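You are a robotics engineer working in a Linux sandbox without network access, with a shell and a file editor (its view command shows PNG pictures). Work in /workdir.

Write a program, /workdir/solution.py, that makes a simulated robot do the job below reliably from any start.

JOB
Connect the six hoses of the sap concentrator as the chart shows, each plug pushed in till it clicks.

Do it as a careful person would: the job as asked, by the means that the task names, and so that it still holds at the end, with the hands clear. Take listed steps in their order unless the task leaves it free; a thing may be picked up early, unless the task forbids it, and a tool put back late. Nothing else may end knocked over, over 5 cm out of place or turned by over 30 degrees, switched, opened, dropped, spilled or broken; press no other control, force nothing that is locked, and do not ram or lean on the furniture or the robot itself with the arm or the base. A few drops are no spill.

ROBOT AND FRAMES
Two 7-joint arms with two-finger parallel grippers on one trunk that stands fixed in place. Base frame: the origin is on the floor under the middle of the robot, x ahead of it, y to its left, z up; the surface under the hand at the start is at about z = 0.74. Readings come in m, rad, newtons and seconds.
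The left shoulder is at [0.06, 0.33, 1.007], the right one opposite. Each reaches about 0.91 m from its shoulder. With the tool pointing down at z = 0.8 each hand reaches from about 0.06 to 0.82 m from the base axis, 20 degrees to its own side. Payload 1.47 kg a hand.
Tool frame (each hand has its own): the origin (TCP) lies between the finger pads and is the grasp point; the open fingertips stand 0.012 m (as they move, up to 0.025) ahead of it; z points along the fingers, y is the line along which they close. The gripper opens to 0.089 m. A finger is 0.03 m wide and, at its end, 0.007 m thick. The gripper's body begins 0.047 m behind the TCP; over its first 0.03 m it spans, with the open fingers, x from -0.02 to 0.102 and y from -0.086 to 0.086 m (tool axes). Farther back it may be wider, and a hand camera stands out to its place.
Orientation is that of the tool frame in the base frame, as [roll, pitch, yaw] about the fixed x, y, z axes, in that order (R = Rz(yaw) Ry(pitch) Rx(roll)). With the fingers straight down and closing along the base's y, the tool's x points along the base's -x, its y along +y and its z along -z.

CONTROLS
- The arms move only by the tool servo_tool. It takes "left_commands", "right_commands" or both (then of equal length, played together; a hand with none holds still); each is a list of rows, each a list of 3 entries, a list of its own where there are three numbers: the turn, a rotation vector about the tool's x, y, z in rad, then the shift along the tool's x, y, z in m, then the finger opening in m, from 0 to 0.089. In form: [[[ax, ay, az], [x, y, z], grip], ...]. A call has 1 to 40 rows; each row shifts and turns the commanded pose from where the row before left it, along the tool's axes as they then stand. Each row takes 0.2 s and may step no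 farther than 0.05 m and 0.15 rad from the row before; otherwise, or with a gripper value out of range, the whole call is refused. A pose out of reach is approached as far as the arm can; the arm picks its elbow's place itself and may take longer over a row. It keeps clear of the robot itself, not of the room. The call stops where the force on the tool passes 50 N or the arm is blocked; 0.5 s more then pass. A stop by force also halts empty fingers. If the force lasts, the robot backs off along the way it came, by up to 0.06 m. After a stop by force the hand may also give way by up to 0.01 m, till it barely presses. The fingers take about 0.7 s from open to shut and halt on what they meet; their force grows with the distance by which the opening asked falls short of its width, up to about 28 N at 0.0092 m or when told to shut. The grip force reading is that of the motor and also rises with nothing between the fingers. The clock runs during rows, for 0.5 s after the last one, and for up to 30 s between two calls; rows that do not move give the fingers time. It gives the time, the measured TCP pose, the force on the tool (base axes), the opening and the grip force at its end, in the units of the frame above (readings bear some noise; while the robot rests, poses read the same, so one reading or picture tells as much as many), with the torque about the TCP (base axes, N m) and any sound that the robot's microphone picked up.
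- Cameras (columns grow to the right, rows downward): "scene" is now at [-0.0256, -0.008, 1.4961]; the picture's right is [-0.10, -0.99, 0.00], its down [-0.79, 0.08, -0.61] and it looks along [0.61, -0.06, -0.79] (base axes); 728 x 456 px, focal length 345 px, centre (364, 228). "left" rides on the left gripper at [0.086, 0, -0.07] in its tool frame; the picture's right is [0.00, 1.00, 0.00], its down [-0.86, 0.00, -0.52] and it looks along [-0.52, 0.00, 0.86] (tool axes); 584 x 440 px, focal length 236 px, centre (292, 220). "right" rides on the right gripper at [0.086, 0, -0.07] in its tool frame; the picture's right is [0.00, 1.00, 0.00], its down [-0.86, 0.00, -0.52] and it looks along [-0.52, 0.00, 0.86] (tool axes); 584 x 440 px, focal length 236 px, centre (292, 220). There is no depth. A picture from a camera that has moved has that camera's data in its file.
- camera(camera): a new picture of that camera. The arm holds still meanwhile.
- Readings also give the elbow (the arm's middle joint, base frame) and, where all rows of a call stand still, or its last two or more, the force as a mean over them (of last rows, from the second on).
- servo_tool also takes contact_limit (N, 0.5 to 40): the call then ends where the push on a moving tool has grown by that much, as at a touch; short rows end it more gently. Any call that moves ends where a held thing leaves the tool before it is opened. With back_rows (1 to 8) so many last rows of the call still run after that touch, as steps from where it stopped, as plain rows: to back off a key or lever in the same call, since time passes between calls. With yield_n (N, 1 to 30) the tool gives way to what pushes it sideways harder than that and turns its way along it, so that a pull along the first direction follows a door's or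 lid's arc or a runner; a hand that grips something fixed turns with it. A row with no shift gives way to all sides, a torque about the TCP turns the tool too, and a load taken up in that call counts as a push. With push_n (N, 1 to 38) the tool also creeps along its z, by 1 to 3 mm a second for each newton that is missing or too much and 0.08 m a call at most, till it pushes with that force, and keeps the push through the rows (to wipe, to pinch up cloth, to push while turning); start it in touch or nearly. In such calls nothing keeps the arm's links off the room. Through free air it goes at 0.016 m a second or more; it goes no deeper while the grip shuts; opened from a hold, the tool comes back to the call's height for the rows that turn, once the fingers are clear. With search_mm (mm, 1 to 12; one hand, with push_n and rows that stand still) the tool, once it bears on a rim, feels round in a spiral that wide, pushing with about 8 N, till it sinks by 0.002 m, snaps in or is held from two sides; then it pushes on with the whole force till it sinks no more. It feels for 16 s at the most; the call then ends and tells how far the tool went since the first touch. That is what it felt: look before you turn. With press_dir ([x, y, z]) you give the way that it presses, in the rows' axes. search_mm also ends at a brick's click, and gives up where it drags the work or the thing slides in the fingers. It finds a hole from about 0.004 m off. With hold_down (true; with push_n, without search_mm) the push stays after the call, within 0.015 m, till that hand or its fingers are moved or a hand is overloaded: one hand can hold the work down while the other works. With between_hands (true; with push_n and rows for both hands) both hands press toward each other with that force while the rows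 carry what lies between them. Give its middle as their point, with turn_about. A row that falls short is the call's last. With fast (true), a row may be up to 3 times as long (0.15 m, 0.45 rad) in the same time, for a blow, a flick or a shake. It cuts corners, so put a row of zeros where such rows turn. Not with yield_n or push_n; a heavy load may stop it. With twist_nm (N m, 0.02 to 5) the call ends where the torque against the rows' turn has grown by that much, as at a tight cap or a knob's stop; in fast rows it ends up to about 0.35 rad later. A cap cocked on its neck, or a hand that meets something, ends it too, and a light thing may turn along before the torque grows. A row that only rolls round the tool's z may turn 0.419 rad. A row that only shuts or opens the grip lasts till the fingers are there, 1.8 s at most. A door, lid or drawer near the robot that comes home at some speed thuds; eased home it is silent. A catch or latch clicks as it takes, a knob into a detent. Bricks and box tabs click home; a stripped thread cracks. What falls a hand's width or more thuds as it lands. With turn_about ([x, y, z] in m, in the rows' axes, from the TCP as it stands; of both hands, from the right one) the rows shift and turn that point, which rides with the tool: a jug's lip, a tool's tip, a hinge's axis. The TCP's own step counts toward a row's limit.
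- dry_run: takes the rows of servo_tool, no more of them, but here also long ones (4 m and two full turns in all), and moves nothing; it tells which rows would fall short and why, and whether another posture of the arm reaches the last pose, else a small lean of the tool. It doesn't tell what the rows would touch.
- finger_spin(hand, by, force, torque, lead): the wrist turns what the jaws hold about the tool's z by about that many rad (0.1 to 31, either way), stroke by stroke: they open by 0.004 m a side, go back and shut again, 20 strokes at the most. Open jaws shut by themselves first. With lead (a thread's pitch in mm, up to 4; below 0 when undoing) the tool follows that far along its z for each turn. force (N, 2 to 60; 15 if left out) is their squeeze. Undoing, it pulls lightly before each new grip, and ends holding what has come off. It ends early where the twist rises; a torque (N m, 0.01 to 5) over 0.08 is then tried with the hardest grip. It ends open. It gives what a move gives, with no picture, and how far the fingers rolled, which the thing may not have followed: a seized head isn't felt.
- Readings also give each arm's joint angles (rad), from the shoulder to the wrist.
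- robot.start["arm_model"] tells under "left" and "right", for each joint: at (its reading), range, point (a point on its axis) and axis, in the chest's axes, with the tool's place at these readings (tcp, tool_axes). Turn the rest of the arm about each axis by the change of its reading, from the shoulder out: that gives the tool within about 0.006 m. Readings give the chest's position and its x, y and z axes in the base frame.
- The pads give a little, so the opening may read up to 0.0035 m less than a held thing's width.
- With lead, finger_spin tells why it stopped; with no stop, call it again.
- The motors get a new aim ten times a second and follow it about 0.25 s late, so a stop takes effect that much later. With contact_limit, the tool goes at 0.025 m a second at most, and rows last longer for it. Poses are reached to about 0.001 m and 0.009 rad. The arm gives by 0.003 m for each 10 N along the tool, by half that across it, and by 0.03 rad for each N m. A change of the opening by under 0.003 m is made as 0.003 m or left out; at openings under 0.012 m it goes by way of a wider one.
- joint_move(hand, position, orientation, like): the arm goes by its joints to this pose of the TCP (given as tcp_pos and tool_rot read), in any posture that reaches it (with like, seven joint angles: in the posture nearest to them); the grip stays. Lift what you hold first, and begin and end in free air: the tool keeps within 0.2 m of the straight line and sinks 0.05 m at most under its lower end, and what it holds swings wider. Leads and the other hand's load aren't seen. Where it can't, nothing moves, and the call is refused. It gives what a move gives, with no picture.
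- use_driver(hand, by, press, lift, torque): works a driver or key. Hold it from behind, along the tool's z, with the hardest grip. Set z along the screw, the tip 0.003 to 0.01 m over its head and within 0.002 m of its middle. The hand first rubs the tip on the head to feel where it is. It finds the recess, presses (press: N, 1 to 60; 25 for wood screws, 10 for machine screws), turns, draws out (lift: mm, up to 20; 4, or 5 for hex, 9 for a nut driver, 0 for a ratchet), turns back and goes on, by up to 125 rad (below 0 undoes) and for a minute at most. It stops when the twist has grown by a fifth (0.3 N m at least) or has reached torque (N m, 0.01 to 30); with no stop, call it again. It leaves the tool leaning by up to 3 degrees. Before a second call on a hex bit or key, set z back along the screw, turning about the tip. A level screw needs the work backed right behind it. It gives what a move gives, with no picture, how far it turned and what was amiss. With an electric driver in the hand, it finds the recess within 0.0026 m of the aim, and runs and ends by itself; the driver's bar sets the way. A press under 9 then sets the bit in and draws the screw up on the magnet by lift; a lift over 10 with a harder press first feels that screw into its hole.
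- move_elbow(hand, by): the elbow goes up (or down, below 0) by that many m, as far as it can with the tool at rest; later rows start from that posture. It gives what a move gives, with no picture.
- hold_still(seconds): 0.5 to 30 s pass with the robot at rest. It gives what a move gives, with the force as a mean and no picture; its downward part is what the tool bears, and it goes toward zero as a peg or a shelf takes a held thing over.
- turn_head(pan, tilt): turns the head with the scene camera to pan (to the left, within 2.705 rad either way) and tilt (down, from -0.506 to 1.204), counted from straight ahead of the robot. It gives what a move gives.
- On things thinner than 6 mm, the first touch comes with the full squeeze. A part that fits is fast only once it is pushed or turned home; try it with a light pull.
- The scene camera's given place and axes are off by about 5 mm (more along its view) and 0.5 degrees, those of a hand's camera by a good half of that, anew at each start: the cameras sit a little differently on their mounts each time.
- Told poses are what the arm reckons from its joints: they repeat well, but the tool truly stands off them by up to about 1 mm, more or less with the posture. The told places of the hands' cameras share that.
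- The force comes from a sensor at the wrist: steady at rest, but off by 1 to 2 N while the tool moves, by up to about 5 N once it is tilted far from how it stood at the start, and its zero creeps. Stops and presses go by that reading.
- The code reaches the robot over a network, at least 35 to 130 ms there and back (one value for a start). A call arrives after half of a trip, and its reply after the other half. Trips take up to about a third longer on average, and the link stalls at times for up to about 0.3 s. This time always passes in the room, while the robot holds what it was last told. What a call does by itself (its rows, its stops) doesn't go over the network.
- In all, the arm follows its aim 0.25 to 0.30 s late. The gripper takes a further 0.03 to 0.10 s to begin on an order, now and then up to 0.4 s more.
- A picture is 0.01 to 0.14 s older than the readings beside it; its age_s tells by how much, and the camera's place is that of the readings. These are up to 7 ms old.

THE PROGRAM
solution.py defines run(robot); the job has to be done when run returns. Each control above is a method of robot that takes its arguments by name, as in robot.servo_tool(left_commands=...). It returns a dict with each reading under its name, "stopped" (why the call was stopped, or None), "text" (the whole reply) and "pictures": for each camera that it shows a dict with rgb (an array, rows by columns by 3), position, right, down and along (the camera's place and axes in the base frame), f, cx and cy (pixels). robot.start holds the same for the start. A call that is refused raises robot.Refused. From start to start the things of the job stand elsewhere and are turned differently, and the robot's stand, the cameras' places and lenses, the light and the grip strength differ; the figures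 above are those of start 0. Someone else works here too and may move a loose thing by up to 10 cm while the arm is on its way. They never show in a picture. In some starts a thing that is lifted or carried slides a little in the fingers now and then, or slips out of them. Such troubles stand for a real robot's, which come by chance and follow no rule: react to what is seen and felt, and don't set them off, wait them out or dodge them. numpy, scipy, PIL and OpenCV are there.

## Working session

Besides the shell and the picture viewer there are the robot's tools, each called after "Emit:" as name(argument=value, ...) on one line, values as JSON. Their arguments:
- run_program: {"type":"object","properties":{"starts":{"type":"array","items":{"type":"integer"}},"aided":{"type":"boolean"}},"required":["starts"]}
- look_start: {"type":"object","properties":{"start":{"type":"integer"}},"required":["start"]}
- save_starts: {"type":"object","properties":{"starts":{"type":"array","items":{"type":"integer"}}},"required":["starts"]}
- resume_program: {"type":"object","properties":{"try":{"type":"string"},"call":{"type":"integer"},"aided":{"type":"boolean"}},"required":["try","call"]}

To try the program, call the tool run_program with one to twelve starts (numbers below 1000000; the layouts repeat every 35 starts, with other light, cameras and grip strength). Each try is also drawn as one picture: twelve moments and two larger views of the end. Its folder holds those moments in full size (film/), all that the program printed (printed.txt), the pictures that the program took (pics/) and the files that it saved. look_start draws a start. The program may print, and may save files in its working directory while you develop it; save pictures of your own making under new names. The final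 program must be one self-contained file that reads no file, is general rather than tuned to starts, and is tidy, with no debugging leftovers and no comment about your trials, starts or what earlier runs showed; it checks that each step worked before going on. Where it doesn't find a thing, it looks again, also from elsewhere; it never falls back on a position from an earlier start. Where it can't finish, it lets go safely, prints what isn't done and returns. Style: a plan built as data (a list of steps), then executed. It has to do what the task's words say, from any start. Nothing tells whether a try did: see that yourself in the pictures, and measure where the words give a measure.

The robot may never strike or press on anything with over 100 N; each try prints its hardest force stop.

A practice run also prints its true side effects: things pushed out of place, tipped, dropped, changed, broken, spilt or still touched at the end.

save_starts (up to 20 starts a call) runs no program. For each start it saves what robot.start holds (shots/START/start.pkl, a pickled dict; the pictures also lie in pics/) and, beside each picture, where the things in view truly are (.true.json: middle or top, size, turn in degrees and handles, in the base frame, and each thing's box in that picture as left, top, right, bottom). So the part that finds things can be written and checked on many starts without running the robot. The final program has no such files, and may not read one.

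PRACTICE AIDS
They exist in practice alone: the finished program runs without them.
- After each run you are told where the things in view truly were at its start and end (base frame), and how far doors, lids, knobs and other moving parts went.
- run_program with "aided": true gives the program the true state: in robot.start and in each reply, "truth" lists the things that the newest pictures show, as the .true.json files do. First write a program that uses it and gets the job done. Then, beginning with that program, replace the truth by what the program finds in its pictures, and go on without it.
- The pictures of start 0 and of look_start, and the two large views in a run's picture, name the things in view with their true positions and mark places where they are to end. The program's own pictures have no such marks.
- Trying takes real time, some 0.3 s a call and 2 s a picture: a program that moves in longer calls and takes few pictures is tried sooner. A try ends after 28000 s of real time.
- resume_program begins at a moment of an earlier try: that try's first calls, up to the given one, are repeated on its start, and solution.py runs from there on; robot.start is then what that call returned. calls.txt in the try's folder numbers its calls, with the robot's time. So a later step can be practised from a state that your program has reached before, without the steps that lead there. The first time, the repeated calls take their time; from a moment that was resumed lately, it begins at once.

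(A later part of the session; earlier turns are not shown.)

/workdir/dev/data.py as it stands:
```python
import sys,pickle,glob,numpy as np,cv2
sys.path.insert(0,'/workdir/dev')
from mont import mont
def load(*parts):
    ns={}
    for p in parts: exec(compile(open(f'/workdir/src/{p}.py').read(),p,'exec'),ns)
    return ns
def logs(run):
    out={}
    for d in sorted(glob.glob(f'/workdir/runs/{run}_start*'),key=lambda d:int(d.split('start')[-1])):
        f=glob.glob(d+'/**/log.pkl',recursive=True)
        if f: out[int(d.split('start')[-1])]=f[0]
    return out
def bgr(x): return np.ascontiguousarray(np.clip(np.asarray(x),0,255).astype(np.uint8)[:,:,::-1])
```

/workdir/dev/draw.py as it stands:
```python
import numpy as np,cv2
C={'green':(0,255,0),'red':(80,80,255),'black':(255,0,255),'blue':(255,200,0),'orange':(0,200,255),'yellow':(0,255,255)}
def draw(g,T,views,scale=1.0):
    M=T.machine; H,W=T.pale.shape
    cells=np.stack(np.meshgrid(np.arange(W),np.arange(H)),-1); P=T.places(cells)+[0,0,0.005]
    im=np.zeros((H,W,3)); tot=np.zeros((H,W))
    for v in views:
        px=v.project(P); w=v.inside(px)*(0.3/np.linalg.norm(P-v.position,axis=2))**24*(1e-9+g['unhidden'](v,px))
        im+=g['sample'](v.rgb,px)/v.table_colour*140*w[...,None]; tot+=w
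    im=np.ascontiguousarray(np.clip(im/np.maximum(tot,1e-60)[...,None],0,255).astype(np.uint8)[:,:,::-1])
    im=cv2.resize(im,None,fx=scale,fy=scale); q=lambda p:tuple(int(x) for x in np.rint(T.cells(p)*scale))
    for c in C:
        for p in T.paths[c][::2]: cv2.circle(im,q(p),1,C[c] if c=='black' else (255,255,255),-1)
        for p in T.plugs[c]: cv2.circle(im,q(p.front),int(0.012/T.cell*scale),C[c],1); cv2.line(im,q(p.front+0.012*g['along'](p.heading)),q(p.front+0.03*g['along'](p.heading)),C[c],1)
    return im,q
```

```bash
cd /workdir && cat src/f_job.py && cat dev/debug.py dev/show.py
```

```text
# ---------------------------------------------------------------- doing the work

HIGH_Z = 1.05
SURVEY_S = {"left": 0.10, "right": 0.66}

Hold = namedtuple("Hold", "grip offset")    # `offset`: the front of the plug's body in the tool's axes


class Job:
    """The robot's skills at this table, and what it knows of it."""

    def __init__(self, robot):
        self.robot = robot
        self.arms = Arms(robot)
        self.machine = self.edges = self.chooser = self.held = None
        self.fixes = {hand: np.zeros(6) for hand in SHOULDERS}
        self.seated = set()
        self.setbacks = []

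    # looking

    def look(self, camera):
        picture = self.robot.camera(camera=camera)["pictures"][camera]
        return View(picture, camera, self.fixes.get(camera, np.zeros(6)))

    def viewpoint(self, hand, s, d, h, turn=0.0, tilt=0.0):
        options = windings(hand, Pose(self.machine.point(s, d, h), self.machine.heading + turn, tilt))
        return min(options, key=lambda pose: abs(pose.heading - self.arms.pose(hand).heading) + 8 * effort(hand, pose))

    def overlook(self, hand, d=0.165, h=0.35):
        pose = Pose(self.machine.point(SURVEY_S[hand], d, h), self.machine.heading)
        return relaxed(hand, leaning(hand, pose._replace(heading=wound(hand, pose.point, pose.heading))))

    def locate(self, _=None):
        """Finds the machine with the head, then measures it and the hand cameras against its sockets."""
        for hand in SHOULDERS:
            self.park(hand)
        for pan, tilt in ((0.0, 0.95), (0.2, 0.8), (-0.2, 0.8), (0.0, 1.1)):
            self.robot.turn_head(pan=pan, tilt=tilt)
            self.machine = find_machine(self.look("scene"))
            if self.machine:
                break
        else:
            raise Trouble("the sockets are not to be seen")
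        views = []
        for hand in SHOULDERS:
            self.arms.swing(hand, self.overlook(hand, 0.2, 0.32))
            views.append(self.look(hand))
        for turn, tilt, d, h in ((0, 20, 0.15, 0.15), (55, 8, 0.12, 0.14), (-55, 8, 0.12, 0.14)):
            sides = {"left": 1, "right": -1}
            self.arms.travel({hand: [self.viewpoint(hand, SURVEY_S[hand] + 0.04 * side, d, h, side * turn * DEG, tilt * DEG)]
                              for hand, side in sides.items()})
            views += [self.look(hand) for hand in SHOULDERS]
        measured = calibrate(self.machine, views)
        if measured is None:
            self.machine = None
            raise Trouble("the sockets could not be measured")
        self.machine, self.fixes = measured
        self.edges = table_edges(self.machine, views[:2])

    def survey(self):
        """Maps the table afresh, unless nothing was touched since the last time."""
        if self.chooser is None:
            for hand in sorted(SHOULDERS, key=lambda hand: self.is_parked(hand)):
                self.go_high(hand, self.overlook(hand))
            views = [self.look(hand) for hand in SHOULDERS]
            left, right, front = self.edges
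            table = TableMap(self.machine, self.edges, views, (left, right, -0.12, front), 0.001)
            self.seated -= {socket for colour, sockets in CHART.items() for socket in sockets if not
                            any(shows_plug(view, self.machine, socket, colour) for view in views)}
            self.chooser = Chooser(self.machine, self.edges, table, self.seated, self.setbacks)
        return self.chooser

    def map_around(self, view, point):
        s, d, _ = self.machine.local(point)
        return TableMap(self.machine, self.edges, [view], (s - 0.07, s + 0.07, d - 0.07, d + 0.07), 0.0006)

    # moving about

    def park_point(self, hand):
        return np.array([0.28, 0.6 * np.sign(SHOULDERS[hand][1]), HIGH_Z])

    def is_parked(self, hand):
        return np.linalg.norm(self.arms.pose(hand).point - self.park_point(hand)) < 0.03

    def park(self, hand):
        if not self.is_parked(hand):
            now, point = self.arms.pose(hand), self.park_point(hand)
            heading = wrist_angle(hand, now.point, now.heading) + bearing(point - SHOULDERS[hand])
            self.go_high(hand, relaxed(hand, Pose(point, heading)))

    def above(self, hand, pose):
        """A pose high over this one, drawn in toward the shoulder as far as the arm needs."""
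        offset = (pose.point - SHOULDERS[hand]) * [1, 1, 0]
        point = SHOULDERS[hand] + offset * np.clip(np.linalg.norm(offset), 0.25, 0.52) / np.linalg.norm(offset)
        return relaxed(hand, Pose(point, pose.heading).at_height(HIGH_Z))

    def rise(self, hand):
        now = self.arms.pose(hand)
        if now.point[2] < HIGH_Z - 0.03:
            waypoints = [now, now.at_height(max(now.point[2], TABLE_Z + 0.14)), self.above(hand, now)]
            stopped = self.arms.travel({hand: passable(self.machine, hand, waypoints) if self.machine else waypoints[1:]})
            if self.arms.pose(hand).point[2] < HIGH_Z - 0.03:
                raise Trouble(stopped)

    def go_high(self, hand, pose):
        self.rise(hand)
        if np.abs(self.arms.pose(hand).flat() - pose.flat()).max() > 0.02:
            self.arms.swing(hand, pose)

    def approach(self, hand, pose, opening):
        self.chooser = None
        self.park("left" if hand == "right" else "right")
        self.go_high(hand, self.above(hand, pose))
        self.arms.grip[hand] = opening
        self.arms.move(hand, *passable(self.machine, hand, [self.arms.pose(hand), pose], opening))

    def touch_table(self, hand, pose, lift):
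        """Goes down till the fingertips touch where `pose` says they should, then lifts them a little."""
        self.arms.move_exactly(hand, pose.moved(0.016 * UP), step=0.015)
        touched = self.arms.travel({hand: [pose.moved(-0.004 * UP)]}, step=0.002, smooth=1, contact_limit=3)
        if not touched or self.arms.pose(hand).point[2] > pose.point[2] + 0.0028:
            raise Trouble("the fingers did not meet the table where they should")
        self.arms.move(hand, self.arms.pose(hand).moved(lift * UP), smooth=1)

    # taking hold

    def sight_plug(self, grip):
        """The grip, corrected by two close looks at its plug."""
        hand, plug = grip.hand, grip.plug
        sides = [grip.pose.moved(0.08 * UP + side * 0.07 * along(plug.heading + np.pi / 2)) for side in (-1, 1)]
        aside = max(sides, key=lambda pose: min(0.02, room(self.machine, pose, PLUG_OPENING)) - 0.02 * effort(hand, pose))
        views = []
        for stand in (aside, None):
            if stand:
                self.approach(hand, stand, PLUG_OPENING)
            else:
                self.arms.move(hand, grip.pose.moved(0.05 * UP))
            views.append(self.look(hand))
            table = self.map_around(views[-1], plug.front)
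            near = [seen for seen in table.plugs[grip.colour] if np.linalg.norm(seen.front - plug.front) < 0.02
                    and abs(wrap(seen.heading - plug.heading)) < 0.5]
            if not near:
                raise Trouble("the plug is not where it was")
            if stand:
                plug = near[0]
        plug = fit_plug(plug, views) or plug
        if abs(plug.pitch) < 4 * DEG:
            plug = plug._replace(pitch=0.0)
        height = self.machine.origin[2] + BODY_RADIUS + BODY_LENGTH * max(0.0, np.sin(plug.pitch))
        plug = plug._replace(front=np.array([*plug.front[:2], height]),
                             heading=grip.pose.heading + wrap(plug.heading - grip.pose.heading))
        return grip._replace(pose=plug_grasp(self.machine, plug), plug=plug)

    def sight_hose(self, grip):
        """The grip, corrected by a close look at the hose."""
        self.approach(grip.hand, grip.pose.moved(0.06 * UP), HOSE_OPENING)
        table = self.map_around(self.look(grip.hand), grip.pose.point)
        stretch = table.stretch_near(grip.colour, grip.pose.point, grip.pose.heading)
        if stretch is None:
            raise Trouble("the hose is not where it was")
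        return grip._replace(pose=Pose(*stretch))

    def take(self, moves):
        """Takes hold as the first move asks; returns the first move with that grip that the arm can follow."""
        planned = moves[0].grip
        hand = planned.hand
        grip = self.sight_hose(planned) if planned.plug is None else self.sight_plug(planned)
        if room(self.machine, grip.pose, grip_opening(grip), self.seated) < 0.002:
            raise Trouble("the hand has no room")
        move = next((move for move in moves if move.grip is planned
                     and self.arms.can_follow(hand, grip.pose, *move.route)), None)
        if move is None:
            raise Trouble("the arm could not follow the way")
        self.touch_table(hand, grip.pose, 0.001)
        self.arms.set_grip(hand, 0.0)
        pose = self.arms.pose(hand)
        width = 2 * (HOSE_RADIUS if grip.plug is None else BODY_RADIUS)
        if not width - 0.004 < self.arms.width(hand) < width + 0.002:
            raise Trouble("the fingers closed on nothing or on something else")
        offset = None if grip.plug is None else (grip.plug.front - pose.point) @ pose.axes * [1, 0, 1]
        self.held = Hold(grip._replace(pose=pose), offset)
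        return move

    def carry(self, route, guarded):
        hand = self.held.grip.hand
        stopped = self.arms.travel({hand: route}, step=0.03, turn=0.12, smooth=2 if guarded else 5,
                                   **({"contact_limit": 8} if guarded else {}))
        if self.arms.width(hand) < 0.0025:
            self.held = None
            raise Trouble("it slipped out of the fingers")
        if stopped:
            raise Trouble(stopped)

    def let_go(self, hand):
        self.held = None
        self.arms.set_grip(hand, max(PLUG_OPENING, self.arms.width(hand) + 0.008))

    def set_down(self):
        """Lowers what is held onto the table and lets go."""
        grip = self.held.grip
        self.arms.travel({grip.hand: [self.arms.pose(grip.hand).at_height(grip.pose.point[2])]},
                         step=0.005, contact_limit=3)
        self.let_go(grip.hand)

    # plugging in

    def press(self, hand, force, rows=6, **options):
        """Pushes toward the machine; tells whether it clicked."""
        way = self.machine.inward @ self.arms.pose(hand).axes
        self.arms.servo({hand: self.arms.still(hand, rows)}, push_n=force, press_dir=way.tolist(), **options)
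        return "snap" in str(self.arms.reading.get("heard"))

    def ease_off(self, hand):
        for rows in (10, 5, 5):
            self.press(hand, 1, rows, yield_n=1)
            if np.linalg.norm(self.arms.force(hand)) < 4:
                break

    def push_home(self, socket):
        grip, offset = self.held
        hand = grip.hand
        heading = self.arms.pose(hand).heading
        home = Pose(self.machine.socket(socket), heading + wrap(self.machine.heading - heading),
                    grip.pose.tilt - grip.plug.pitch, grip.pose.roll)
        home = home.moved(-home.axes @ offset)

        def depth():
            return PIN_LENGTH - (home.point - self.arms.pose(hand).point) @ self.machine.inward

        self.arms.move_exactly(hand, home.moved(-(PIN_LENGTH + 0.006) * self.machine.inward), step=0.012)
        clicked = self.press(hand, 10, yield_n=2)
        if not clicked and depth() < 0.002:
            clicked = self.press(hand, 10, search_mm=6)
        for force in (22, 32, 38, 38):
            if clicked or depth() < 0.002:
                break
            clicked = self.press(hand, force, yield_n=2)
        self.ease_off(hand)
        if not clicked:
            self.arms.move(hand, self.arms.pose(hand).moved(-(depth() + 0.015) * self.machine.inward), step=0.004)
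            raise Trouble("the plug did not click")
        self.seated.add(socket)
        self.let_go(hand)

    # whole moves

    def plug_in(self, moves):
        move = self.take(moves)
        self.carry(move.route, guarded=any(socket in self.seated for socket in CHART[move.grip.colour]))
        self.push_home(move.socket)

    def shift(self, moves):
        move = self.take(moves)
        self.carry(move.route, guarded=True)
        self.set_down()

    def rake(self, moves):
        hand, start, route = moves[0].grip.hand, moves[0].grip.pose, moves[0].route
        backward = -start.axes[:, 2]
        self.approach(hand, start.moved(0.1 * backward + 0.02 * UP), 0.0)
        self.arms.move(hand, start.moved(0.03 * backward + 0.004 * UP), step=0.02)
        self.arms.travel({hand: [start.moved(0.004 * UP), start.moved(-0.004 * UP)]}, step=0.002, smooth=1, contact_limit=4)
        lift = np.clip(self.arms.pose(hand).point[2] - start.point[2], -0.002, 0.002) + 0.0015
        self.arms.travel({hand: [pose.moved(lift * UP) for pose in (start, *route)]}, step=0.005, contact_limit=12)

    def attempt(self, action, moves):
        """Does one move; after a mishap it gets the hand free and notes what went wrong where."""
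        grip = moves[0].grip
        self.setbacks.append((grip.colour, grip.hand, grip.pose.point))
        try:
            action(moves)
        except Trouble as trouble:
            print(f"{grip.colour} hose: {trouble}")
            self.recover(grip.hand)

    def recover(self, hand):
        self.chooser = None
        if self.held and self.arms.width(hand) > 0.0025:
            now = self.arms.pose(hand)
            d = self.machine.local(now.point)[1]
            self.arms.travel({hand: [now.moved(0.02 * UP + min(0.0, d - 0.14) * self.machine.inward)]}, step=0.01, contact_limit=8)
            self.set_down()
        else:
            self.let_go(hand)

    # the steps of the plan

    def free(self, colour):
        """Brings a hose out from under the panels, far enough for the hand to take a plug."""
        for _ in range(6):
            chooser = self.survey()
            if chooser.lies_free(colour):
                return
            shifts, rakes = chooser.shifts(colour), None
            if not shifts or shifts[0].cost > 3:
                rakes = chooser.rakes(colour)
            if rakes and (not shifts or rakes[0].cost + 2 < shifts[0].cost):
                self.attempt(self.rake, rakes)
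            elif shifts:
                self.attempt(self.shift, shifts)
            else:
                break
        raise Trouble(f"the {colour} hose could not be drawn out")

    def connect(self, colour):
        for _ in range(9):
            chooser = self.survey()
            if self.seated.issuperset(CHART[colour]):
                return
            moves = chooser.second_plugs(colour) if chooser.anchor(colour) else chooser.first_plugs(colour)
            if moves and moves[0].cost < 4:
                self.attempt(self.plug_in, moves)
                continue
            shifts = chooser.shifts(colour)
            if shifts and (not moves or shifts[0].cost + 1 < moves[0].cost):
                self.attempt(self.shift, shifts)
            elif moves:
                self.attempt(self.plug_in, moves)
            elif rakes := chooser.rakes(colour):
                self.attempt(self.rake, rakes)
            else:
                break
        raise Trouble(f"the {colour} hose could not be connected")

    def undone(self):
        return [colour for colour, sockets in CHART.items() if not self.seated.issuperset(sockets)]


Step = namedtuple("Step", "action colour")


def make_plan(job):
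    """The steps that are still to do, from a fresh look at the table."""
    if job.machine is None:
        return [Step(job.locate, None)]
    chooser = job.survey()
    order = chooser.order(job.undone())
    trapped = [colour for colour in order if not chooser.anchor(colour) and not chooser.lies_free(colour)]
    return [Step(job.free, colour) for colour in trapped] + [Step(job.connect, colour) for colour in order]


def run(robot):
    job = Job(robot)
    for _ in range(6):
        for step in make_plan(job):
            try:
                step.action(step.colour)
            except Trouble as trouble:
                print(trouble)
        if not job.undone():
            break
    for hand in SHOULDERS:
        job.park(hand)
    print("Not connected: " + ", ".join(job.undone()) if job.undone() else "All six hoses are connected.")


# ================= development logging =================
import pickle, time, traceback, builtins
np.set_printoptions(precision=3, suppress=True, linewidth=220)
_F = open('log.txt', 'w'); _E = []; _S = {'n': 0, 't': 0.0, 'truth': None}
def log(*a):
    builtins.print(f"[{_S['n']:3d} {_S['t']:6.1f}]", *a, file=_F, flush=True)
print = lambda *a: log('PRINT', *a)
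def ev(kind, **k):
    _E.append(dict(kind=kind, n=_S['n'], t=_S['t'], **k))
class Done(BaseException): pass
class Proxy:
    def __init__(s, r): s.r = r; s.start = r.start; s.Refused = r.Refused
    def __getattr__(s, name):
        f = getattr(s.r, name)
        def call(**k):
            _S['n'] += 1
            try: r = f(**k)
            except s.Refused as e:
                log('  ', name, 'REFUSED', e); raise
            _S['t'] = r.get('t', _S['t'])
            if r.get('truth'): _S['truth'] = r['truth']
            if name == 'camera': _S['pic'] = _S['n']; return r
            if name == 'dry_run':
                if any('short' in x for x in r): log('   dry_run', r['text'][:300].replace('\n', ' | '))
                return r
            h = k.get('hand') or ('left' if 'left_commands' in k else 'right')
            o = {a: b for a, b in k.items() if a in ('contact_limit', 'push_n', 'search_mm')}
            loc = _S['job'].machine.local(r[h + '_tcp_pos']) * 1000 if _S.get('job') and _S['job'].machine else np.zeros(3)
            F = np.array(r.get(h + '_mean force', r[h + '_contact_force']))
            if _S.get('job') and _S['job'].machine: F = _S['job'].machine.basis @ F
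            log('  ', name[:5], h[0], len(k.get(h + '_commands', [])), o or '', np.round(loc, 1), 'F', np.round(F, 1), 'w %.1f' % (r[h + '_grip_width'] * 1000),
                *(['STOP', r['stopped'][:110]] if r.get('stopped') else []), *(['HEARD', r['heard']] if r.get('heard') else []))
            if 'search_mm' in k: log('     ', [l for l in r['text'].split('\n') if not l.startswith(('left', 'right', 'chest', 'head', 't:'))])
            return r
        return call
def wrapm(name, before=None, after=None):
    f = getattr(Job, name)
    def g(self, *a, **k):
        c = before(self, *a, **k) if before else None
        r = f(self, *a, **k)
        if after: after(self, r, c, *a, **k)
        return r
    setattr(Job, name, g)
_init = Job.__init__
def _i(self, robot):
    _init(self, robot); _S['job'] = self
    if RESUME:
        st = pickle.load(open(RESUME[0], 'rb')); c = [e for e in st if e['kind'] == 'cal'][0]
        self.machine, self.fixes, self.edges = Machine(*c['machine']), c['fixes'], c['edges']; _cal(self, 0, 0)
        self.seated = set([e for e in st if e['kind'] == 'survey' and e['n'] <= RESUME[1] + 8][-1]['seated'])
Job.__init__ = _i
def _cal(j, r, c, *a):
    m = j.machine; ev('cal', machine=(*m.origin[:2], m.heading, m.origin[2]), fixes=j.fixes, edges=j.edges); log('CAL', m.origin, m.heading / DEG, np.array(j.edges))
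wrapm('locate', after=_cal)
def _sv(j, r, fresh):
    if fresh:
        T = r.table; ev('survey', seated=set(j.seated), plugs={c: [tuple(p) for p in T.plugs[c]] for c in CHART}, paths=T.paths)
        log('SURVEY', len(j.seated), *[f"{c[:3]}{len(T.plugs[c])}/{len(T.paths[c])}" for c in CHART])
        pickle.dump(_E, open('log.pkl', 'wb'))
wrapm('survey', before=lambda j: j.chooser is None, after=_sv)
def _at(j, action, moves):
    m = moves[0]; g = m.grip
    if sum(e['kind'] == 'move' for e in _E) >= LIMIT: raise Done()
    log('MOVE', action.__name__, g.colour, g.hand, 'cost %.2f' % m.cost, m.socket, 'over %.3f' % g.overhang, j.machine.local(g.pose.point), 'w %.0f' % (wrist_angle(g.hand, g.pose.point, g.pose.heading) / DEG), '->', j.machine.local(m.route[-1].point), 'w %.0f' % (wrist_angle(g.hand, m.route[-1].point, m.route[-1].heading) / DEG))
    ev('move', action=action.__name__, colour=g.colour, hand=g.hand, socket=m.socket, route=[p.flat() for p in [g.pose, *m.route]])
wrapm('attempt', before=_at)
def _truth(j, colour, point):
    c = [t for t in (_S['truth'] or []) if t['name'] == colour + ' hose plug']
    return min(c, key=lambda t: np.linalg.norm(t['centre'] - point)) if c else None
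def _sp(j, r, c, grip):
    t = _truth(j, grip.colour, r.plug.front); A = plug_axes(r.plug.heading, r.plug.pitch)
    log('  SIGHT pitch %.1f' % (r.plug.pitch / DEG), 'moved', np.round((r.plug.front - grip.plug.front) @ A * 1000, 1), *(['err', np.round((r.plug.front - 0.0065 * A[:, 0] - t['centre']) @ A * 1000, 1), t['tilt']] if t else []))
wrapm('sight_plug', after=_sp)
def inhand(j, tag):
    if j.held and j.held.offset is not None and INHAND:
        h = j.held.grip.hand; j.look(h); p = j.arms.pose(h); t = _truth(j, j.held.grip.colour, p.point)
        e = ((t['centre'] - p.point) @ p.axes - j.held.offset - [0.0065, 0, 0]) * 1000 if t else None
        ev('inhand', tag=tag, hand=h, colour=j.held.grip.colour, offset=j.held.offset, pose=p.flat(), truth=t, tilt=j.held.grip.pose.tilt)
        log('  INHAND', tag, np.round(j.held.offset * 1000, 1), *(['err', np.round(e, 1), t['tilt']] if t else []))
wrapm('take', after=lambda j, r, c, m: inhand(j, 'take'))
wrapm('push_home', before=lambda j, *a: inhand(j, 'gate'))
_run = run
def run(robot):
    t0 = time.time()
    try: _run(Proxy(robot))
    except Done: log('LIMIT')
    except Exception: log(traceback.format_exc()); builtins.print('CRASH')
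    pickle.dump(_E, open('log.pkl', 'wb'))
    j = _S['job']; builtins.print('seated', len(j.seated), 'moves', sum(e['kind'] == 'move' for e in _E), 'wall %.0f' % (time.time() - t0))
"""show.py run start [first] [count] [scale]: the surveys of a try with the move that followed each."""
import sys,json,re; sys.path.insert(0,'/workdir/dev')
from data import *
from draw import draw,C
from PIL import Image
g=load('a_head','b_motion','c_machine','d_hoses','e_moves'); globals().update(g)
def pic(d,n,cam):
    j=json.load(open(f'{d}/pics/{n:03d}_{cam}.json')); j['rgb']=np.array(Image.open(f'{d}/pics/{n:03d}_{cam}.png').convert('RGB')); return j
class Try:
    def __init__(s,run,st):
        s.d=glob.glob(f'/workdir/runs/{run}_start{st}')[0]; s.E=pickle.load(open(s.d+'/log.pkl','rb')); c=[e for e in s.E if e['kind']=='cal'][0]
        s.M=Machine(*c['machine']); s.fix=c['fixes']; s.edges=c['edges']
        s.pics=sorted((int(f.split('/')[-1].split('_')[0]),f.split('_')[-1][:-4]) for f in glob.glob(s.d+'/pics/*.png'))
        calls=[int(l.split()[0]) for l in open(s.d+'/calls.txt') if l.strip().endswith('camera')]
        s.pics=[p for p in s.pics if p[0]>0]; total=len(open(s.d+'/calls.txt').read().strip().split('\n'))
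        s.off=c.get('off',0); calls=calls[len(calls)-len(s.pics):]; s.file={n:p for n,p in zip(calls,s.pics)}
    def view(s,n,cam): return View(pic(s.d,n,cam),cam,s.fix.get(cam,np.zeros(6)))
    def upto(s,n,cam): return s.view(*s.file[max(k for k,p in s.file.items() if p[1]==cam and k<=n+s.off)])
    def at(s,n): return s.view(*s.file[n+s.off])
    def surveys(s): return [i for i,e in enumerate(s.E) if e['kind']=='survey']
    def table(s,i):
        V=[s.upto(s.E[i]['n'],h) for h in SHOULDERS]; E=s.edges
        return TableMap(s.M,E,V,(E[0],E[1],-0.12,E[2]),0.001),V
    def picture(s,i,scale):
        T,V=s.table(i); im,q=draw(g,T,V,scale); txt=f"{s.d.split('start')[-1]} n{s.E[i]['n']} seated {len(s.E[i]['seated'])}"
        for e in s.E[i+1:]:
            if e['kind']=='survey': break
            if e['kind']=='move':
                cv2.polylines(im,[np.array([q(p[:3]) for p in e['route']])],False,(255,255,0),1); cv2.circle(im,q(e['route'][0][:3]),3,(255,255,0),-1)
                txt+=f" {e['action']} {e['colour']} {e['hand']}"
        im=im[int(0.045/0.001*scale):].copy(); cv2.putText(im,txt,(3,im.shape[0]-6),0,0.45,(0,0,0),3); cv2.putText(im,txt,(3,im.shape[0]-6),0,0.45,(255,255,255),1)
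        return im
if __name__=='__main__':
    a=sys.argv; first,count=(int(a[3]),int(a[4])) if len(a)>4 else (0,99); scale=float(a[5]) if len(a)>5 else 0.44
    ims=[]
    for st in a[2].split(','):
        t=Try(a[1],st); ims+=[t.picture(i,scale) for i in t.surveys()[first:][:count]]
    h=max(i.shape[0] for i in ims); w=max(i.shape[1] for i in ims)
    mont([cv2.resize(i,(w,h)) for i in ims],'/workdir/tmp/m0.png',max(1,1620//w))
```

Emit:
run_program(starts=[0,1,2,3,4,5], aided=true)

```text
start 0: the program ran to its end; ended at 1431 s after 684 calls; force stops 3, the hardest at 67 N; side effects: none; picture: runs/016_start0/film.png
truly, at the start (base frame, m): green hose middle [0.541, 0.151, 0.744]; green hose plug middle [0.514, 0.338, 0.747], turned 10.0 degrees; green hose plug middle [0.569, -0.035, 0.747], turned 9.0 degrees; red hose middle [0.617, -0.334, 0.744]; red hose plug middle [0.6, -0.147, 0.747], turned 7.0 degrees; red hose plug middle [0.634, -0.522, 0.747], turned 7.0 degrees; black hose middle [0.372, 0.117, 0.744]; black hose plug middle [0.369, 0.305, 0.747], turned 2.0 degrees; black hose plug middle [0.375, -0.072, 0.747], turned 2.0 degrees; blue hose middle [0.434, -0.328, 0.744]; blue hose plug middle [0.43, -0.14, 0.747], turned 3.0 degrees; blue hose plug middle [0.439, -0.517, 0.747], turned 3.0 degrees; orange hose middle [0.519, 0.032, 0.744]; orange hose plug middle [0.487, 0.218, 0.747], turned 12.0 degrees; orange hose plug middle [0.551, -0.154, 0.747], turned 12.0 degrees; yellow hose middle [0.546, -0.224, 0.744]
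truly, at the end (base frame, m): green hose middle [0.519, 0.159, 0.78]; green hose plug middle [0.585, 0.288, 0.796], turned 22.0 degrees; green hose plug middle [0.615, 0.055, 0.796], turned -83.0 degrees; red hose middle [0.519, 0.088, 0.781]; red hose plug middle [0.622, 0.005, 0.796], turned -57.0 degrees; red hose plug middle [0.598, 0.184, 0.796], turned 102.0 degrees; black hose middle [0.532, 0.02, 0.776]; black hose plug middle [0.605, 0.134, 0.796], turned -76.0 degrees; black hose plug middle [0.631, -0.064, 0.796], turned -83.0 degrees; blue hose middle [0.572, -0.243, 0.792]; blue hose plug middle [0.668, -0.352, 0.796], turned -83.0 degrees; blue hose plug middle [0.637, -0.114, 0.796], turned -82.0 degrees; orange hose middle [0.593, -0.309, 0.787]; orange hose plug middle [0.679, -0.434, 0.796], turned -83.0 degrees; orange hose plug middle [0.644, -0.163, 0.796], turned -104.0 degrees; yellow hose middle [0.591, -0.374, 0.778]
seated 12 moves 25 wall 2023

start 1: the program ran to its end; ended at 1080 s after 527 calls; force stops 0; side effects: none; picture: runs/016_start1/film.png
truly, at the start (base frame, m): green hose middle [0.542, -0.002, 0.744]; green hose plug middle [0.564, 0.185, 0.747], turned -5.0 degrees; green hose plug middle [0.521, -0.189, 0.747], turned -6.0 degrees; red hose middle [0.539, -0.63, 0.744]; red hose plug middle [0.556, -0.443, 0.747], turned -7.0 degrees; red hose plug middle [0.536, -0.818, 0.747], turned 4.0 degrees; black hose middle [0.421, -0.083, 0.744]; black hose plug middle [0.417, 0.106, 0.747], turned 2.0 degrees; black hose plug middle [0.425, -0.271, 0.747], turned 2.0 degrees; blue hose middle [0.437, -0.533, 0.744]; blue hose plug middle [0.451, -0.346, 0.747], turned 0.0 degrees; blue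 hose plug middle [0.401, -0.716, 0.747], turned -16.0 degrees; orange hose middle [0.593, -0.157, 0.744]; orange hose plug middle [0.617, 0.03, 0.747], turned -5.0 degrees; orange hose plug middle [0.569, -0.344, 0.747], turned -5.0 degrees; yellow hose middle [0.486, -0.559, 0.744]
truly, at the end (base frame, m): green hose middle [0.543, -0.068, 0.781]; green hose plug middle [0.639, 0.04, 0.796], turned -97.0 degrees; green hose plug middle [0.607, -0.192, 0.796], turned -99.0 degrees; red hose middle [0.523, -0.133, 0.782]; red hose plug middle [0.6, -0.242, 0.796], turned -6.0 degrees; red hose plug middle [0.625, -0.063, 0.796], turned 91.0 degrees; black hose middle [0.517, -0.205, 0.781]; black hose plug middle [0.618, -0.113, 0.796], turned -64.0 degrees; black hose plug middle [0.591, -0.311, 0.796], turned 153.0 degrees; blue hose middle [0.491, -0.465, 0.779]; blue hose plug middle [0.584, -0.361, 0.796], turned -7.0 degrees; blue hose plug middle [0.551, -0.598, 0.796], turned -144.0 degrees; orange hose middle [0.49, -0.538, 0.79]; orange hose plug middle [0.577, -0.41, 0.796], turned -10.0 degrees; orange hose plug middle [0.54, -0.681, 0.796], turned 96.0 degrees; yellow hose middle [0.468, -0.6, 0.785]
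seated 12 moves 21 wall 1467

start 2: the program ran to its end; ended at 882 s after 454 calls; force stops 0; side effects: none; picture: runs/016_start2/film.png
truly, at the start (base frame, m): green hose middle [0.487, 0.165, 0.744]; green hose plug middle [0.493, 0.354, 0.747], turned -1.0 degrees; green hose plug middle [0.481, -0.023, 0.747], turned -1.0 degrees; red hose middle [0.551, -0.44, 0.744]; red hose plug middle [0.556, -0.251, 0.747], turned 0.0 degrees; red hose plug middle [0.546, -0.628, 0.747], turned 0.0 degrees; black hose middle [0.443, 0.205, 0.744]; black hose plug middle [0.445, 0.393, 0.747], turned 0.0 degrees; black hose plug middle [0.44, 0.016, 0.747], turned 0.0 degrees; blue hose middle [0.373, -0.335, 0.744]; blue hose plug middle [0.393, -0.147, 0.747], turned -4.0 degrees; blue hose plug middle [0.353, -0.522, 0.747], turned -5.0 degrees; orange hose middle [0.57, 0.157, 0.744]; orange hose plug middle [0.554, 0.345, 0.747], turned 7.0 degrees; orange hose plug middle [0.588, -0.03, 0.747], turned 7.0 degrees; yellow hose middle [0.352, -0.223, 0.744]
truly, at the end (base frame, m): green hose middle [0.574, 0.149, 0.779]; green hose plug middle [0.668, 0.26, 0.796], turned -19.0 degrees; green hose plug middle [0.639, 0.027, 0.796], turned -99.0 degrees; red hose middle [0.554, 0.085, 0.782]; red hose plug middle [0.633, -0.022, 0.796], turned 44.0 degrees; red hose plug middle [0.655, 0.156, 0.796], turned 173.0 degrees; black hose middle [0.549, 0.014, 0.779]; black hose plug middle [0.649, 0.107, 0.796], turned -45.0 degrees; black hose plug middle [0.624, -0.092, 0.796], turned -98.0 degrees; blue hose middle [0.525, -0.247, 0.779]; blue hose plug middle [0.618, -0.142, 0.796], turned -96.0 degrees; blue hose plug middle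 [0.587, -0.379, 0.796], turned -126.0 degrees; orange hose middle [0.525, -0.319, 0.786]; orange hose plug middle [0.577, -0.462, 0.796], turned 23.0 degrees; orange hose plug middle [0.611, -0.191, 0.796], turned -118.0 degrees; yellow hose middle [0.505, -0.38, 0.785]
seated 12 moves 16 wall 1298

start 3: the program ran to its end; ended at 979 s after 504 calls; force stops 2, the hardest at 66 N; side effects: none; picture: runs/016_start3/film.png
truly, at the start (base frame, m): green hose middle [0.418, -0.004, 0.744]; green hose plug middle [0.491, 0.17, 0.747], turned -23.0 degrees; green hose plug middle [0.349, -0.179, 0.747], turned -20.0 degrees; red hose middle [0.533, -0.47, 0.744]; red hose plug middle [0.525, -0.282, 0.747], turned 4.0 degrees; red hose plug middle [0.54, -0.659, 0.747], turned 4.0 degrees; black hose middle [0.485, 0.112, 0.744]; black hose plug middle [0.54, 0.293, 0.747], turned -13.0 degrees; black hose plug middle [0.429, -0.068, 0.747], turned -14.0 degrees; blue hose middle [0.408, -0.279, 0.744]; blue hose plug middle [0.479, -0.105, 0.747], turned -21.0 degrees; blue hose plug middle [0.337, -0.454, 0.747], turned -21.0 degrees; orange hose middle [0.605, 0.157, 0.744]; orange hose plug middle [0.656, 0.338, 0.747], turned -13.0 degrees; orange hose plug middle [0.555, -0.025, 0.747], turned -13.0 degrees; yellow hose middle [0.496, -0.35, 0.744]
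truly, at the end (base frame, m): green hose middle [0.588, 0.101, 0.781]; green hose plug middle [0.69, 0.206, 0.796], turned 5.0 degrees; green hose plug middle [0.647, -0.025, 0.796], turned 96.0 degrees; red hose middle [0.568, 0.037, 0.774]; red hose plug middle [0.638, -0.075, 0.796], turned 59.0 degrees; red hose plug middle [0.671, 0.102, 0.796], turned 82.0 degrees; black hose middle [0.555, -0.032, 0.784]; black hose plug middle [0.662, 0.053, 0.796], turned -83.0 degrees; black hose plug middle [0.625, -0.143, 0.796], turned -101.0 degrees; blue hose middle [0.515, -0.294, 0.789]; blue hose plug middle [0.616, -0.193, 0.796], turned 80.0 degrees; blue hose plug middle [0.572, -0.428, 0.796], turned 80.0 degrees; orange hose middle [0.513, -0.365, 0.786]; orange hose plug middle [0.556, -0.51, 0.796], turned 78.0 degrees; orange hose plug middle [0.607, -0.242, 0.796], turned 146.0 degrees; yellow hose middle [0.491, -0.427, 0.78]
seated 12 moves 18 wall 1380

start 4: the program ran to its end; ended at 963 s after 465 calls; force stops 2, the hardest at 65 N; side effects: none; picture: runs/016_start4/film.png
truly, at the start (base frame, m): green hose middle [0.605, 0.128, 0.745]; green hose plug middle [0.599, 0.316, 0.747], turned -92.0 degrees; green hose plug middle [0.614, -0.061, 0.747], turned 95.0 degrees; red hose middle [0.547, -0.144, 0.745]; red hose plug middle [0.618, 0.03, 0.747], turned -111.0 degrees; red hose plug middle [0.483, -0.323, 0.747], turned -7.0 degrees; black hose middle [0.411, 0.146, 0.744]; black hose plug middle [0.467, 0.326, 0.747], turned -16.0 degrees; black hose plug middle [0.355, -0.034, 0.747], turned -16.0 degrees; blue hose middle [0.393, -0.288, 0.744]; blue hose plug middle [0.396, -0.1, 0.747], turned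 1.0 degrees; blue hose plug middle [0.391, -0.477, 0.747], turned 1.0 degrees; orange hose middle [0.631, 0.342, 0.744]; orange hose plug middle [0.696, 0.519, 0.747], turned -18.0 degrees; orange hose plug middle [0.566, 0.165, 0.747], turned -18.0 degrees; yellow hose middle [0.565, -0.132, 0.747]
truly, at the end (base frame, m): green hose middle [0.576, 0.266, 0.782]; green hose plug middle [0.646, 0.145, 0.796], turned 53.0 degrees; green hose plug middle [0.666, 0.379, 0.797], turned -93.0 degrees; red hose middle [0.559, 0.2, 0.783]; red hose plug middle [0.641, 0.095, 0.796], turned 84.0 degrees; red hose plug middle [0.659, 0.274, 0.796], turned 86.0 degrees; black hose middle [0.557, 0.128, 0.777]; black hose plug middle [0.654, 0.224, 0.796], turned 46.0 degrees; black hose plug middle [0.634, 0.025, 0.796], turned -119.0 degrees; blue hose middle [0.539, -0.132, 0.78]; blue hose plug middle [0.629, -0.025, 0.796], turned -52.0 degrees; blue hose plug middle [0.604, -0.263, 0.796], turned 125.0 degrees; orange hose middle [0.541, -0.205, 0.787]; orange hose plug middle [0.624, -0.075, 0.796], turned -38.0 degrees; orange hose plug middle [0.596, -0.346, 0.796], turned 128.0 degrees; yellow hose middle [0.524, -0.265, 0.782]
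seated 12 moves 18 wall 1329

start 5: the program ran to its end; ended at 1435 s after 856 calls; force stops 1, the hardest at 54 N; side effects: none; picture: runs/016_start5/film.png
truly, at the start (base frame, m): green hose middle [0.345, 0.221, 0.744]; green hose plug middle [0.35, 0.41, 0.747], turned 0.0 degrees; green hose plug middle [0.341, 0.033, 0.747], turned 0.0 degrees; red hose middle [0.433, -0.228, 0.744]; red hose plug middle [0.367, -0.052, 0.747], turned 22.0 degrees; red hose plug middle [0.498, -0.405, 0.747], turned 22.0 degrees; black hose middle [0.246, 0.027, 0.744]; black hose plug middle [0.236, 0.215, 0.747], turned 4.0 degrees; black hose plug middle [0.257, -0.161, 0.747], turned 4.0 degrees; blue hose middle [0.375, -0.436, 0.744]; blue hose plug middle [0.429, -0.256, 0.747], turned -15.0 degrees; blue hose plug middle [0.32, -0.617, 0.747], turned -17.0 degrees; orange hose middle [0.477, 0.15, 0.744]; orange hose plug middle [0.447, 0.336, 0.747], turned 12.0 degrees; orange hose plug middle [0.507, -0.036, 0.747], turned 11.0 degrees; yellow hose middle [0.339, -0.239, 0.745]
truly, at the end (base frame, m): green hose middle [0.422, 0.165, 0.781]; green hose plug middle [0.496, 0.289, 0.796], turned 35.0 degrees; green hose plug middle [0.511, 0.055, 0.796], turned -88.0 degrees; red hose middle [0.417, 0.096, 0.779]; red hose plug middle [0.514, 0.005, 0.796], turned 71.0 degrees; red hose plug middle [0.503, 0.184, 0.796], turned 96.0 degrees; black hose middle [0.423, 0.024, 0.783]; black hose plug middle [0.505, 0.134, 0.796], turned 94.0 degrees; black hose plug middle [0.518, -0.065, 0.796], turned -180.0 degrees; blue hose middle [0.449, -0.236, 0.785]; blue hose plug middle [0.521, -0.115, 0.796], turned -36.0 degrees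; blue hose plug middle [0.536, -0.355, 0.796], turned -98.0 degrees; orange hose middle [0.385, 0.145, 0.747]; orange hose plug middle [0.359, 0.332, 0.747], turned 6.0 degrees; orange hose plug middle [0.419, -0.041, 0.747], turned -168.0 degrees; yellow hose middle [0.456, -0.372, 0.781]
seated 10 moves 40 wall 1875
```

```bash
cd /workdir && for s in 0 1 2 3 4 5; do echo "=== $s"; grep -E "PRINT|STOP.*(50|passes|force)" runs/016_start$s/log.txt | cut -c1-210 | grep -v "contact_limit': 3}" | head -24; done
```

```text
=== 0
[ 49   99.7]    servo r 19 {'contact_limit': 4} [745.   43.   23.2] F [0.4 0.1 0.2] w 0.0 STOP stopped in row 19 (right hand): the force on the tool changed by as much as was asked; the commanded pose now 
[137  269.9] PRINT orange hose: the plug did not click
[255  491.9] PRINT green hose: the plug did not click
[259  505.3]    servo r 9  [237.4 170.4 284.7] F [-0.3  1.2 -1.9] w 32.9 STOP stopped in row 9 (right hand): the force on the tool passed its limit at 55 N (the readings are from after the
[271  531.0] PRINT green hose: the fingers did not meet the table where they should
[286  560.5] PRINT green hose: the fingers closed on nothing or on something else
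[407  807.9] PRINT black hose: the plug did not click
[441  888.1] PRINT black hose: the plug did not click
[504 1027.4] PRINT blue hose: the plug did not click
[559 1156.8]    servo r 6 {'push_n': 38} [645.2  19.6  76.1] F [-0.1 32.5  2.1] w 13.9 STOP stopped in row 6 (right hand): the force on the tool passed its limit at 60 N (the readings are from after the
[560 1158.8]    servo r 6 {'push_n': 38} [645.2  19.4  75.6] F [-0.5 27.9  7.3] w 13.9 STOP stopped in row 6 (right hand): the force on the tool passed its limit at 67 N (the readings are from after the
[562 1164.3] PRINT blue hose: the plug did not click
[620 1309.1] PRINT red hose: the plug did not click
[684 1430.5] PRINT All six hoses are connected.
=== 1
[ 49  107.5]    servo r 19 {'contact_limit': 4} [555.4  22.9  23.4] F [ 0.5 -0.7  0.7] w 0.0 STOP stopped in row 19 (right hand): the force on the tool changed by as much as was asked; the commanded pose now 
[ 91  205.7] PRINT green hose: the plug did not click
[295  637.0] PRINT yellow hose: the plug did not click
[336  710.0] PRINT yellow hose: the plug is not where it was
[348  732.4] PRINT yellow hose: the plug is not where it was
[360  753.4] PRINT yellow hose: the plug is not where it was
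[527 1079.7] PRINT All six hoses are connected.
=== 2
[ 29   66.1]    servo r 20 {'contact_limit': 4} [586.7  40.4  23.8] F [0.1 0.1 0.9] w 0.0 STOP stopped in row 20 (right hand): the force on the tool changed by as much as was asked; the commanded pose now 
[208  389.7] PRINT orange hose: the plug did not click
[454  881.5] PRINT All six hoses are connected.
=== 3
[212  408.9] PRINT the orange hose could not be connected
[262  523.3]    servo l 6 {'push_n': 38} [-0.3 21.9 75.4] F [-0.9 33.6  2.3] w 14.1 STOP stopped in row 6 (left hand): the force on the tool passed its limit at 52 N (the readings are from after the 
[263  524.5]    servo l 6 {'push_n': 38} [-0.3 21.7 75. ] F [-0.6 16.3  6.2] w 14.1 STOP stopped in row 4 (left hand): the force on the tool passed its limit at 66 N (the readings are from after the 
[265  530.0] PRINT green hose: the plug did not click
[270  543.8] PRINT stopped (left hand): the held thing left the tool; the commanded pose is now the measured one
[504  978.5] PRINT All six hoses are connected.
=== 4
[ 71  151.8]    servo r 20 {'contact_limit': 4} [637.2  43.9  24.2] F [0.4 0.5 0.7] w 0.0 STOP stopped in row 20 (right hand): the force on the tool changed by as much as was asked; the commanded pose now 
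[ 82  187.2]    servo r 20 {'contact_limit': 4} [393.6  55.4  24.8] F [0.4 0.2 0.5] w 0.0 STOP stopped in row 20 (right hand): the force on the tool changed by as much as was asked; the commanded pose now 
[ 88  202.8] PRINT the red hose could not be connected
[309  634.5]    servo l 6 {'push_n': 38} [ 0.5 19.8 73.4] F [ 0.1 30.5  1.1] w 14.0 STOP stopped in row 4 (left hand): the force on the tool passed its limit at 65 N (the readings are from after the  HEARD snap
[310  636.2]    servo l 10 {'push_n': 1} [ 0.5 24.5 75.4] F [-0.6  7.   2. ] w 14.0 STOP stopped in row 5 (left hand): the force on the tool passed its limit at 51 N (the readings are from after the 
[465  962.9] PRINT All six hoses are connected.
=== 5
[306  561.2]    servo r 10 {'push_n': 1} [645.1  19.9  75.4] F [-1.  -0.7 -2.2] w 14.0 STOP stopped in row 1 (right hand): the force on the tool passed its limit at 54 N (the readings are from after the
[345  641.1]    servo l 20 {'contact_limit': 4} [61.9 65.3 23.3] F [-0.1 -0.2  0. ] w 0.0 STOP stopped in row 20 (left hand): the force on the tool changed by as much as was asked; the commanded pose now l
[346  645.0]    servo l 16 {'contact_limit': 12} [ 60.  117.2  28.5] F [-1.1 -5.7  0.9] w 0.0 STOP stopped in row 16 (left hand): the force on the tool changed by as much as was asked; the commanded pose now l
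[498  877.9] PRINT the orange hose could not be connected
[668 1135.7] PRINT the orange hose could not be connected
[832 1392.2] PRINT the orange hose could not be connected
```

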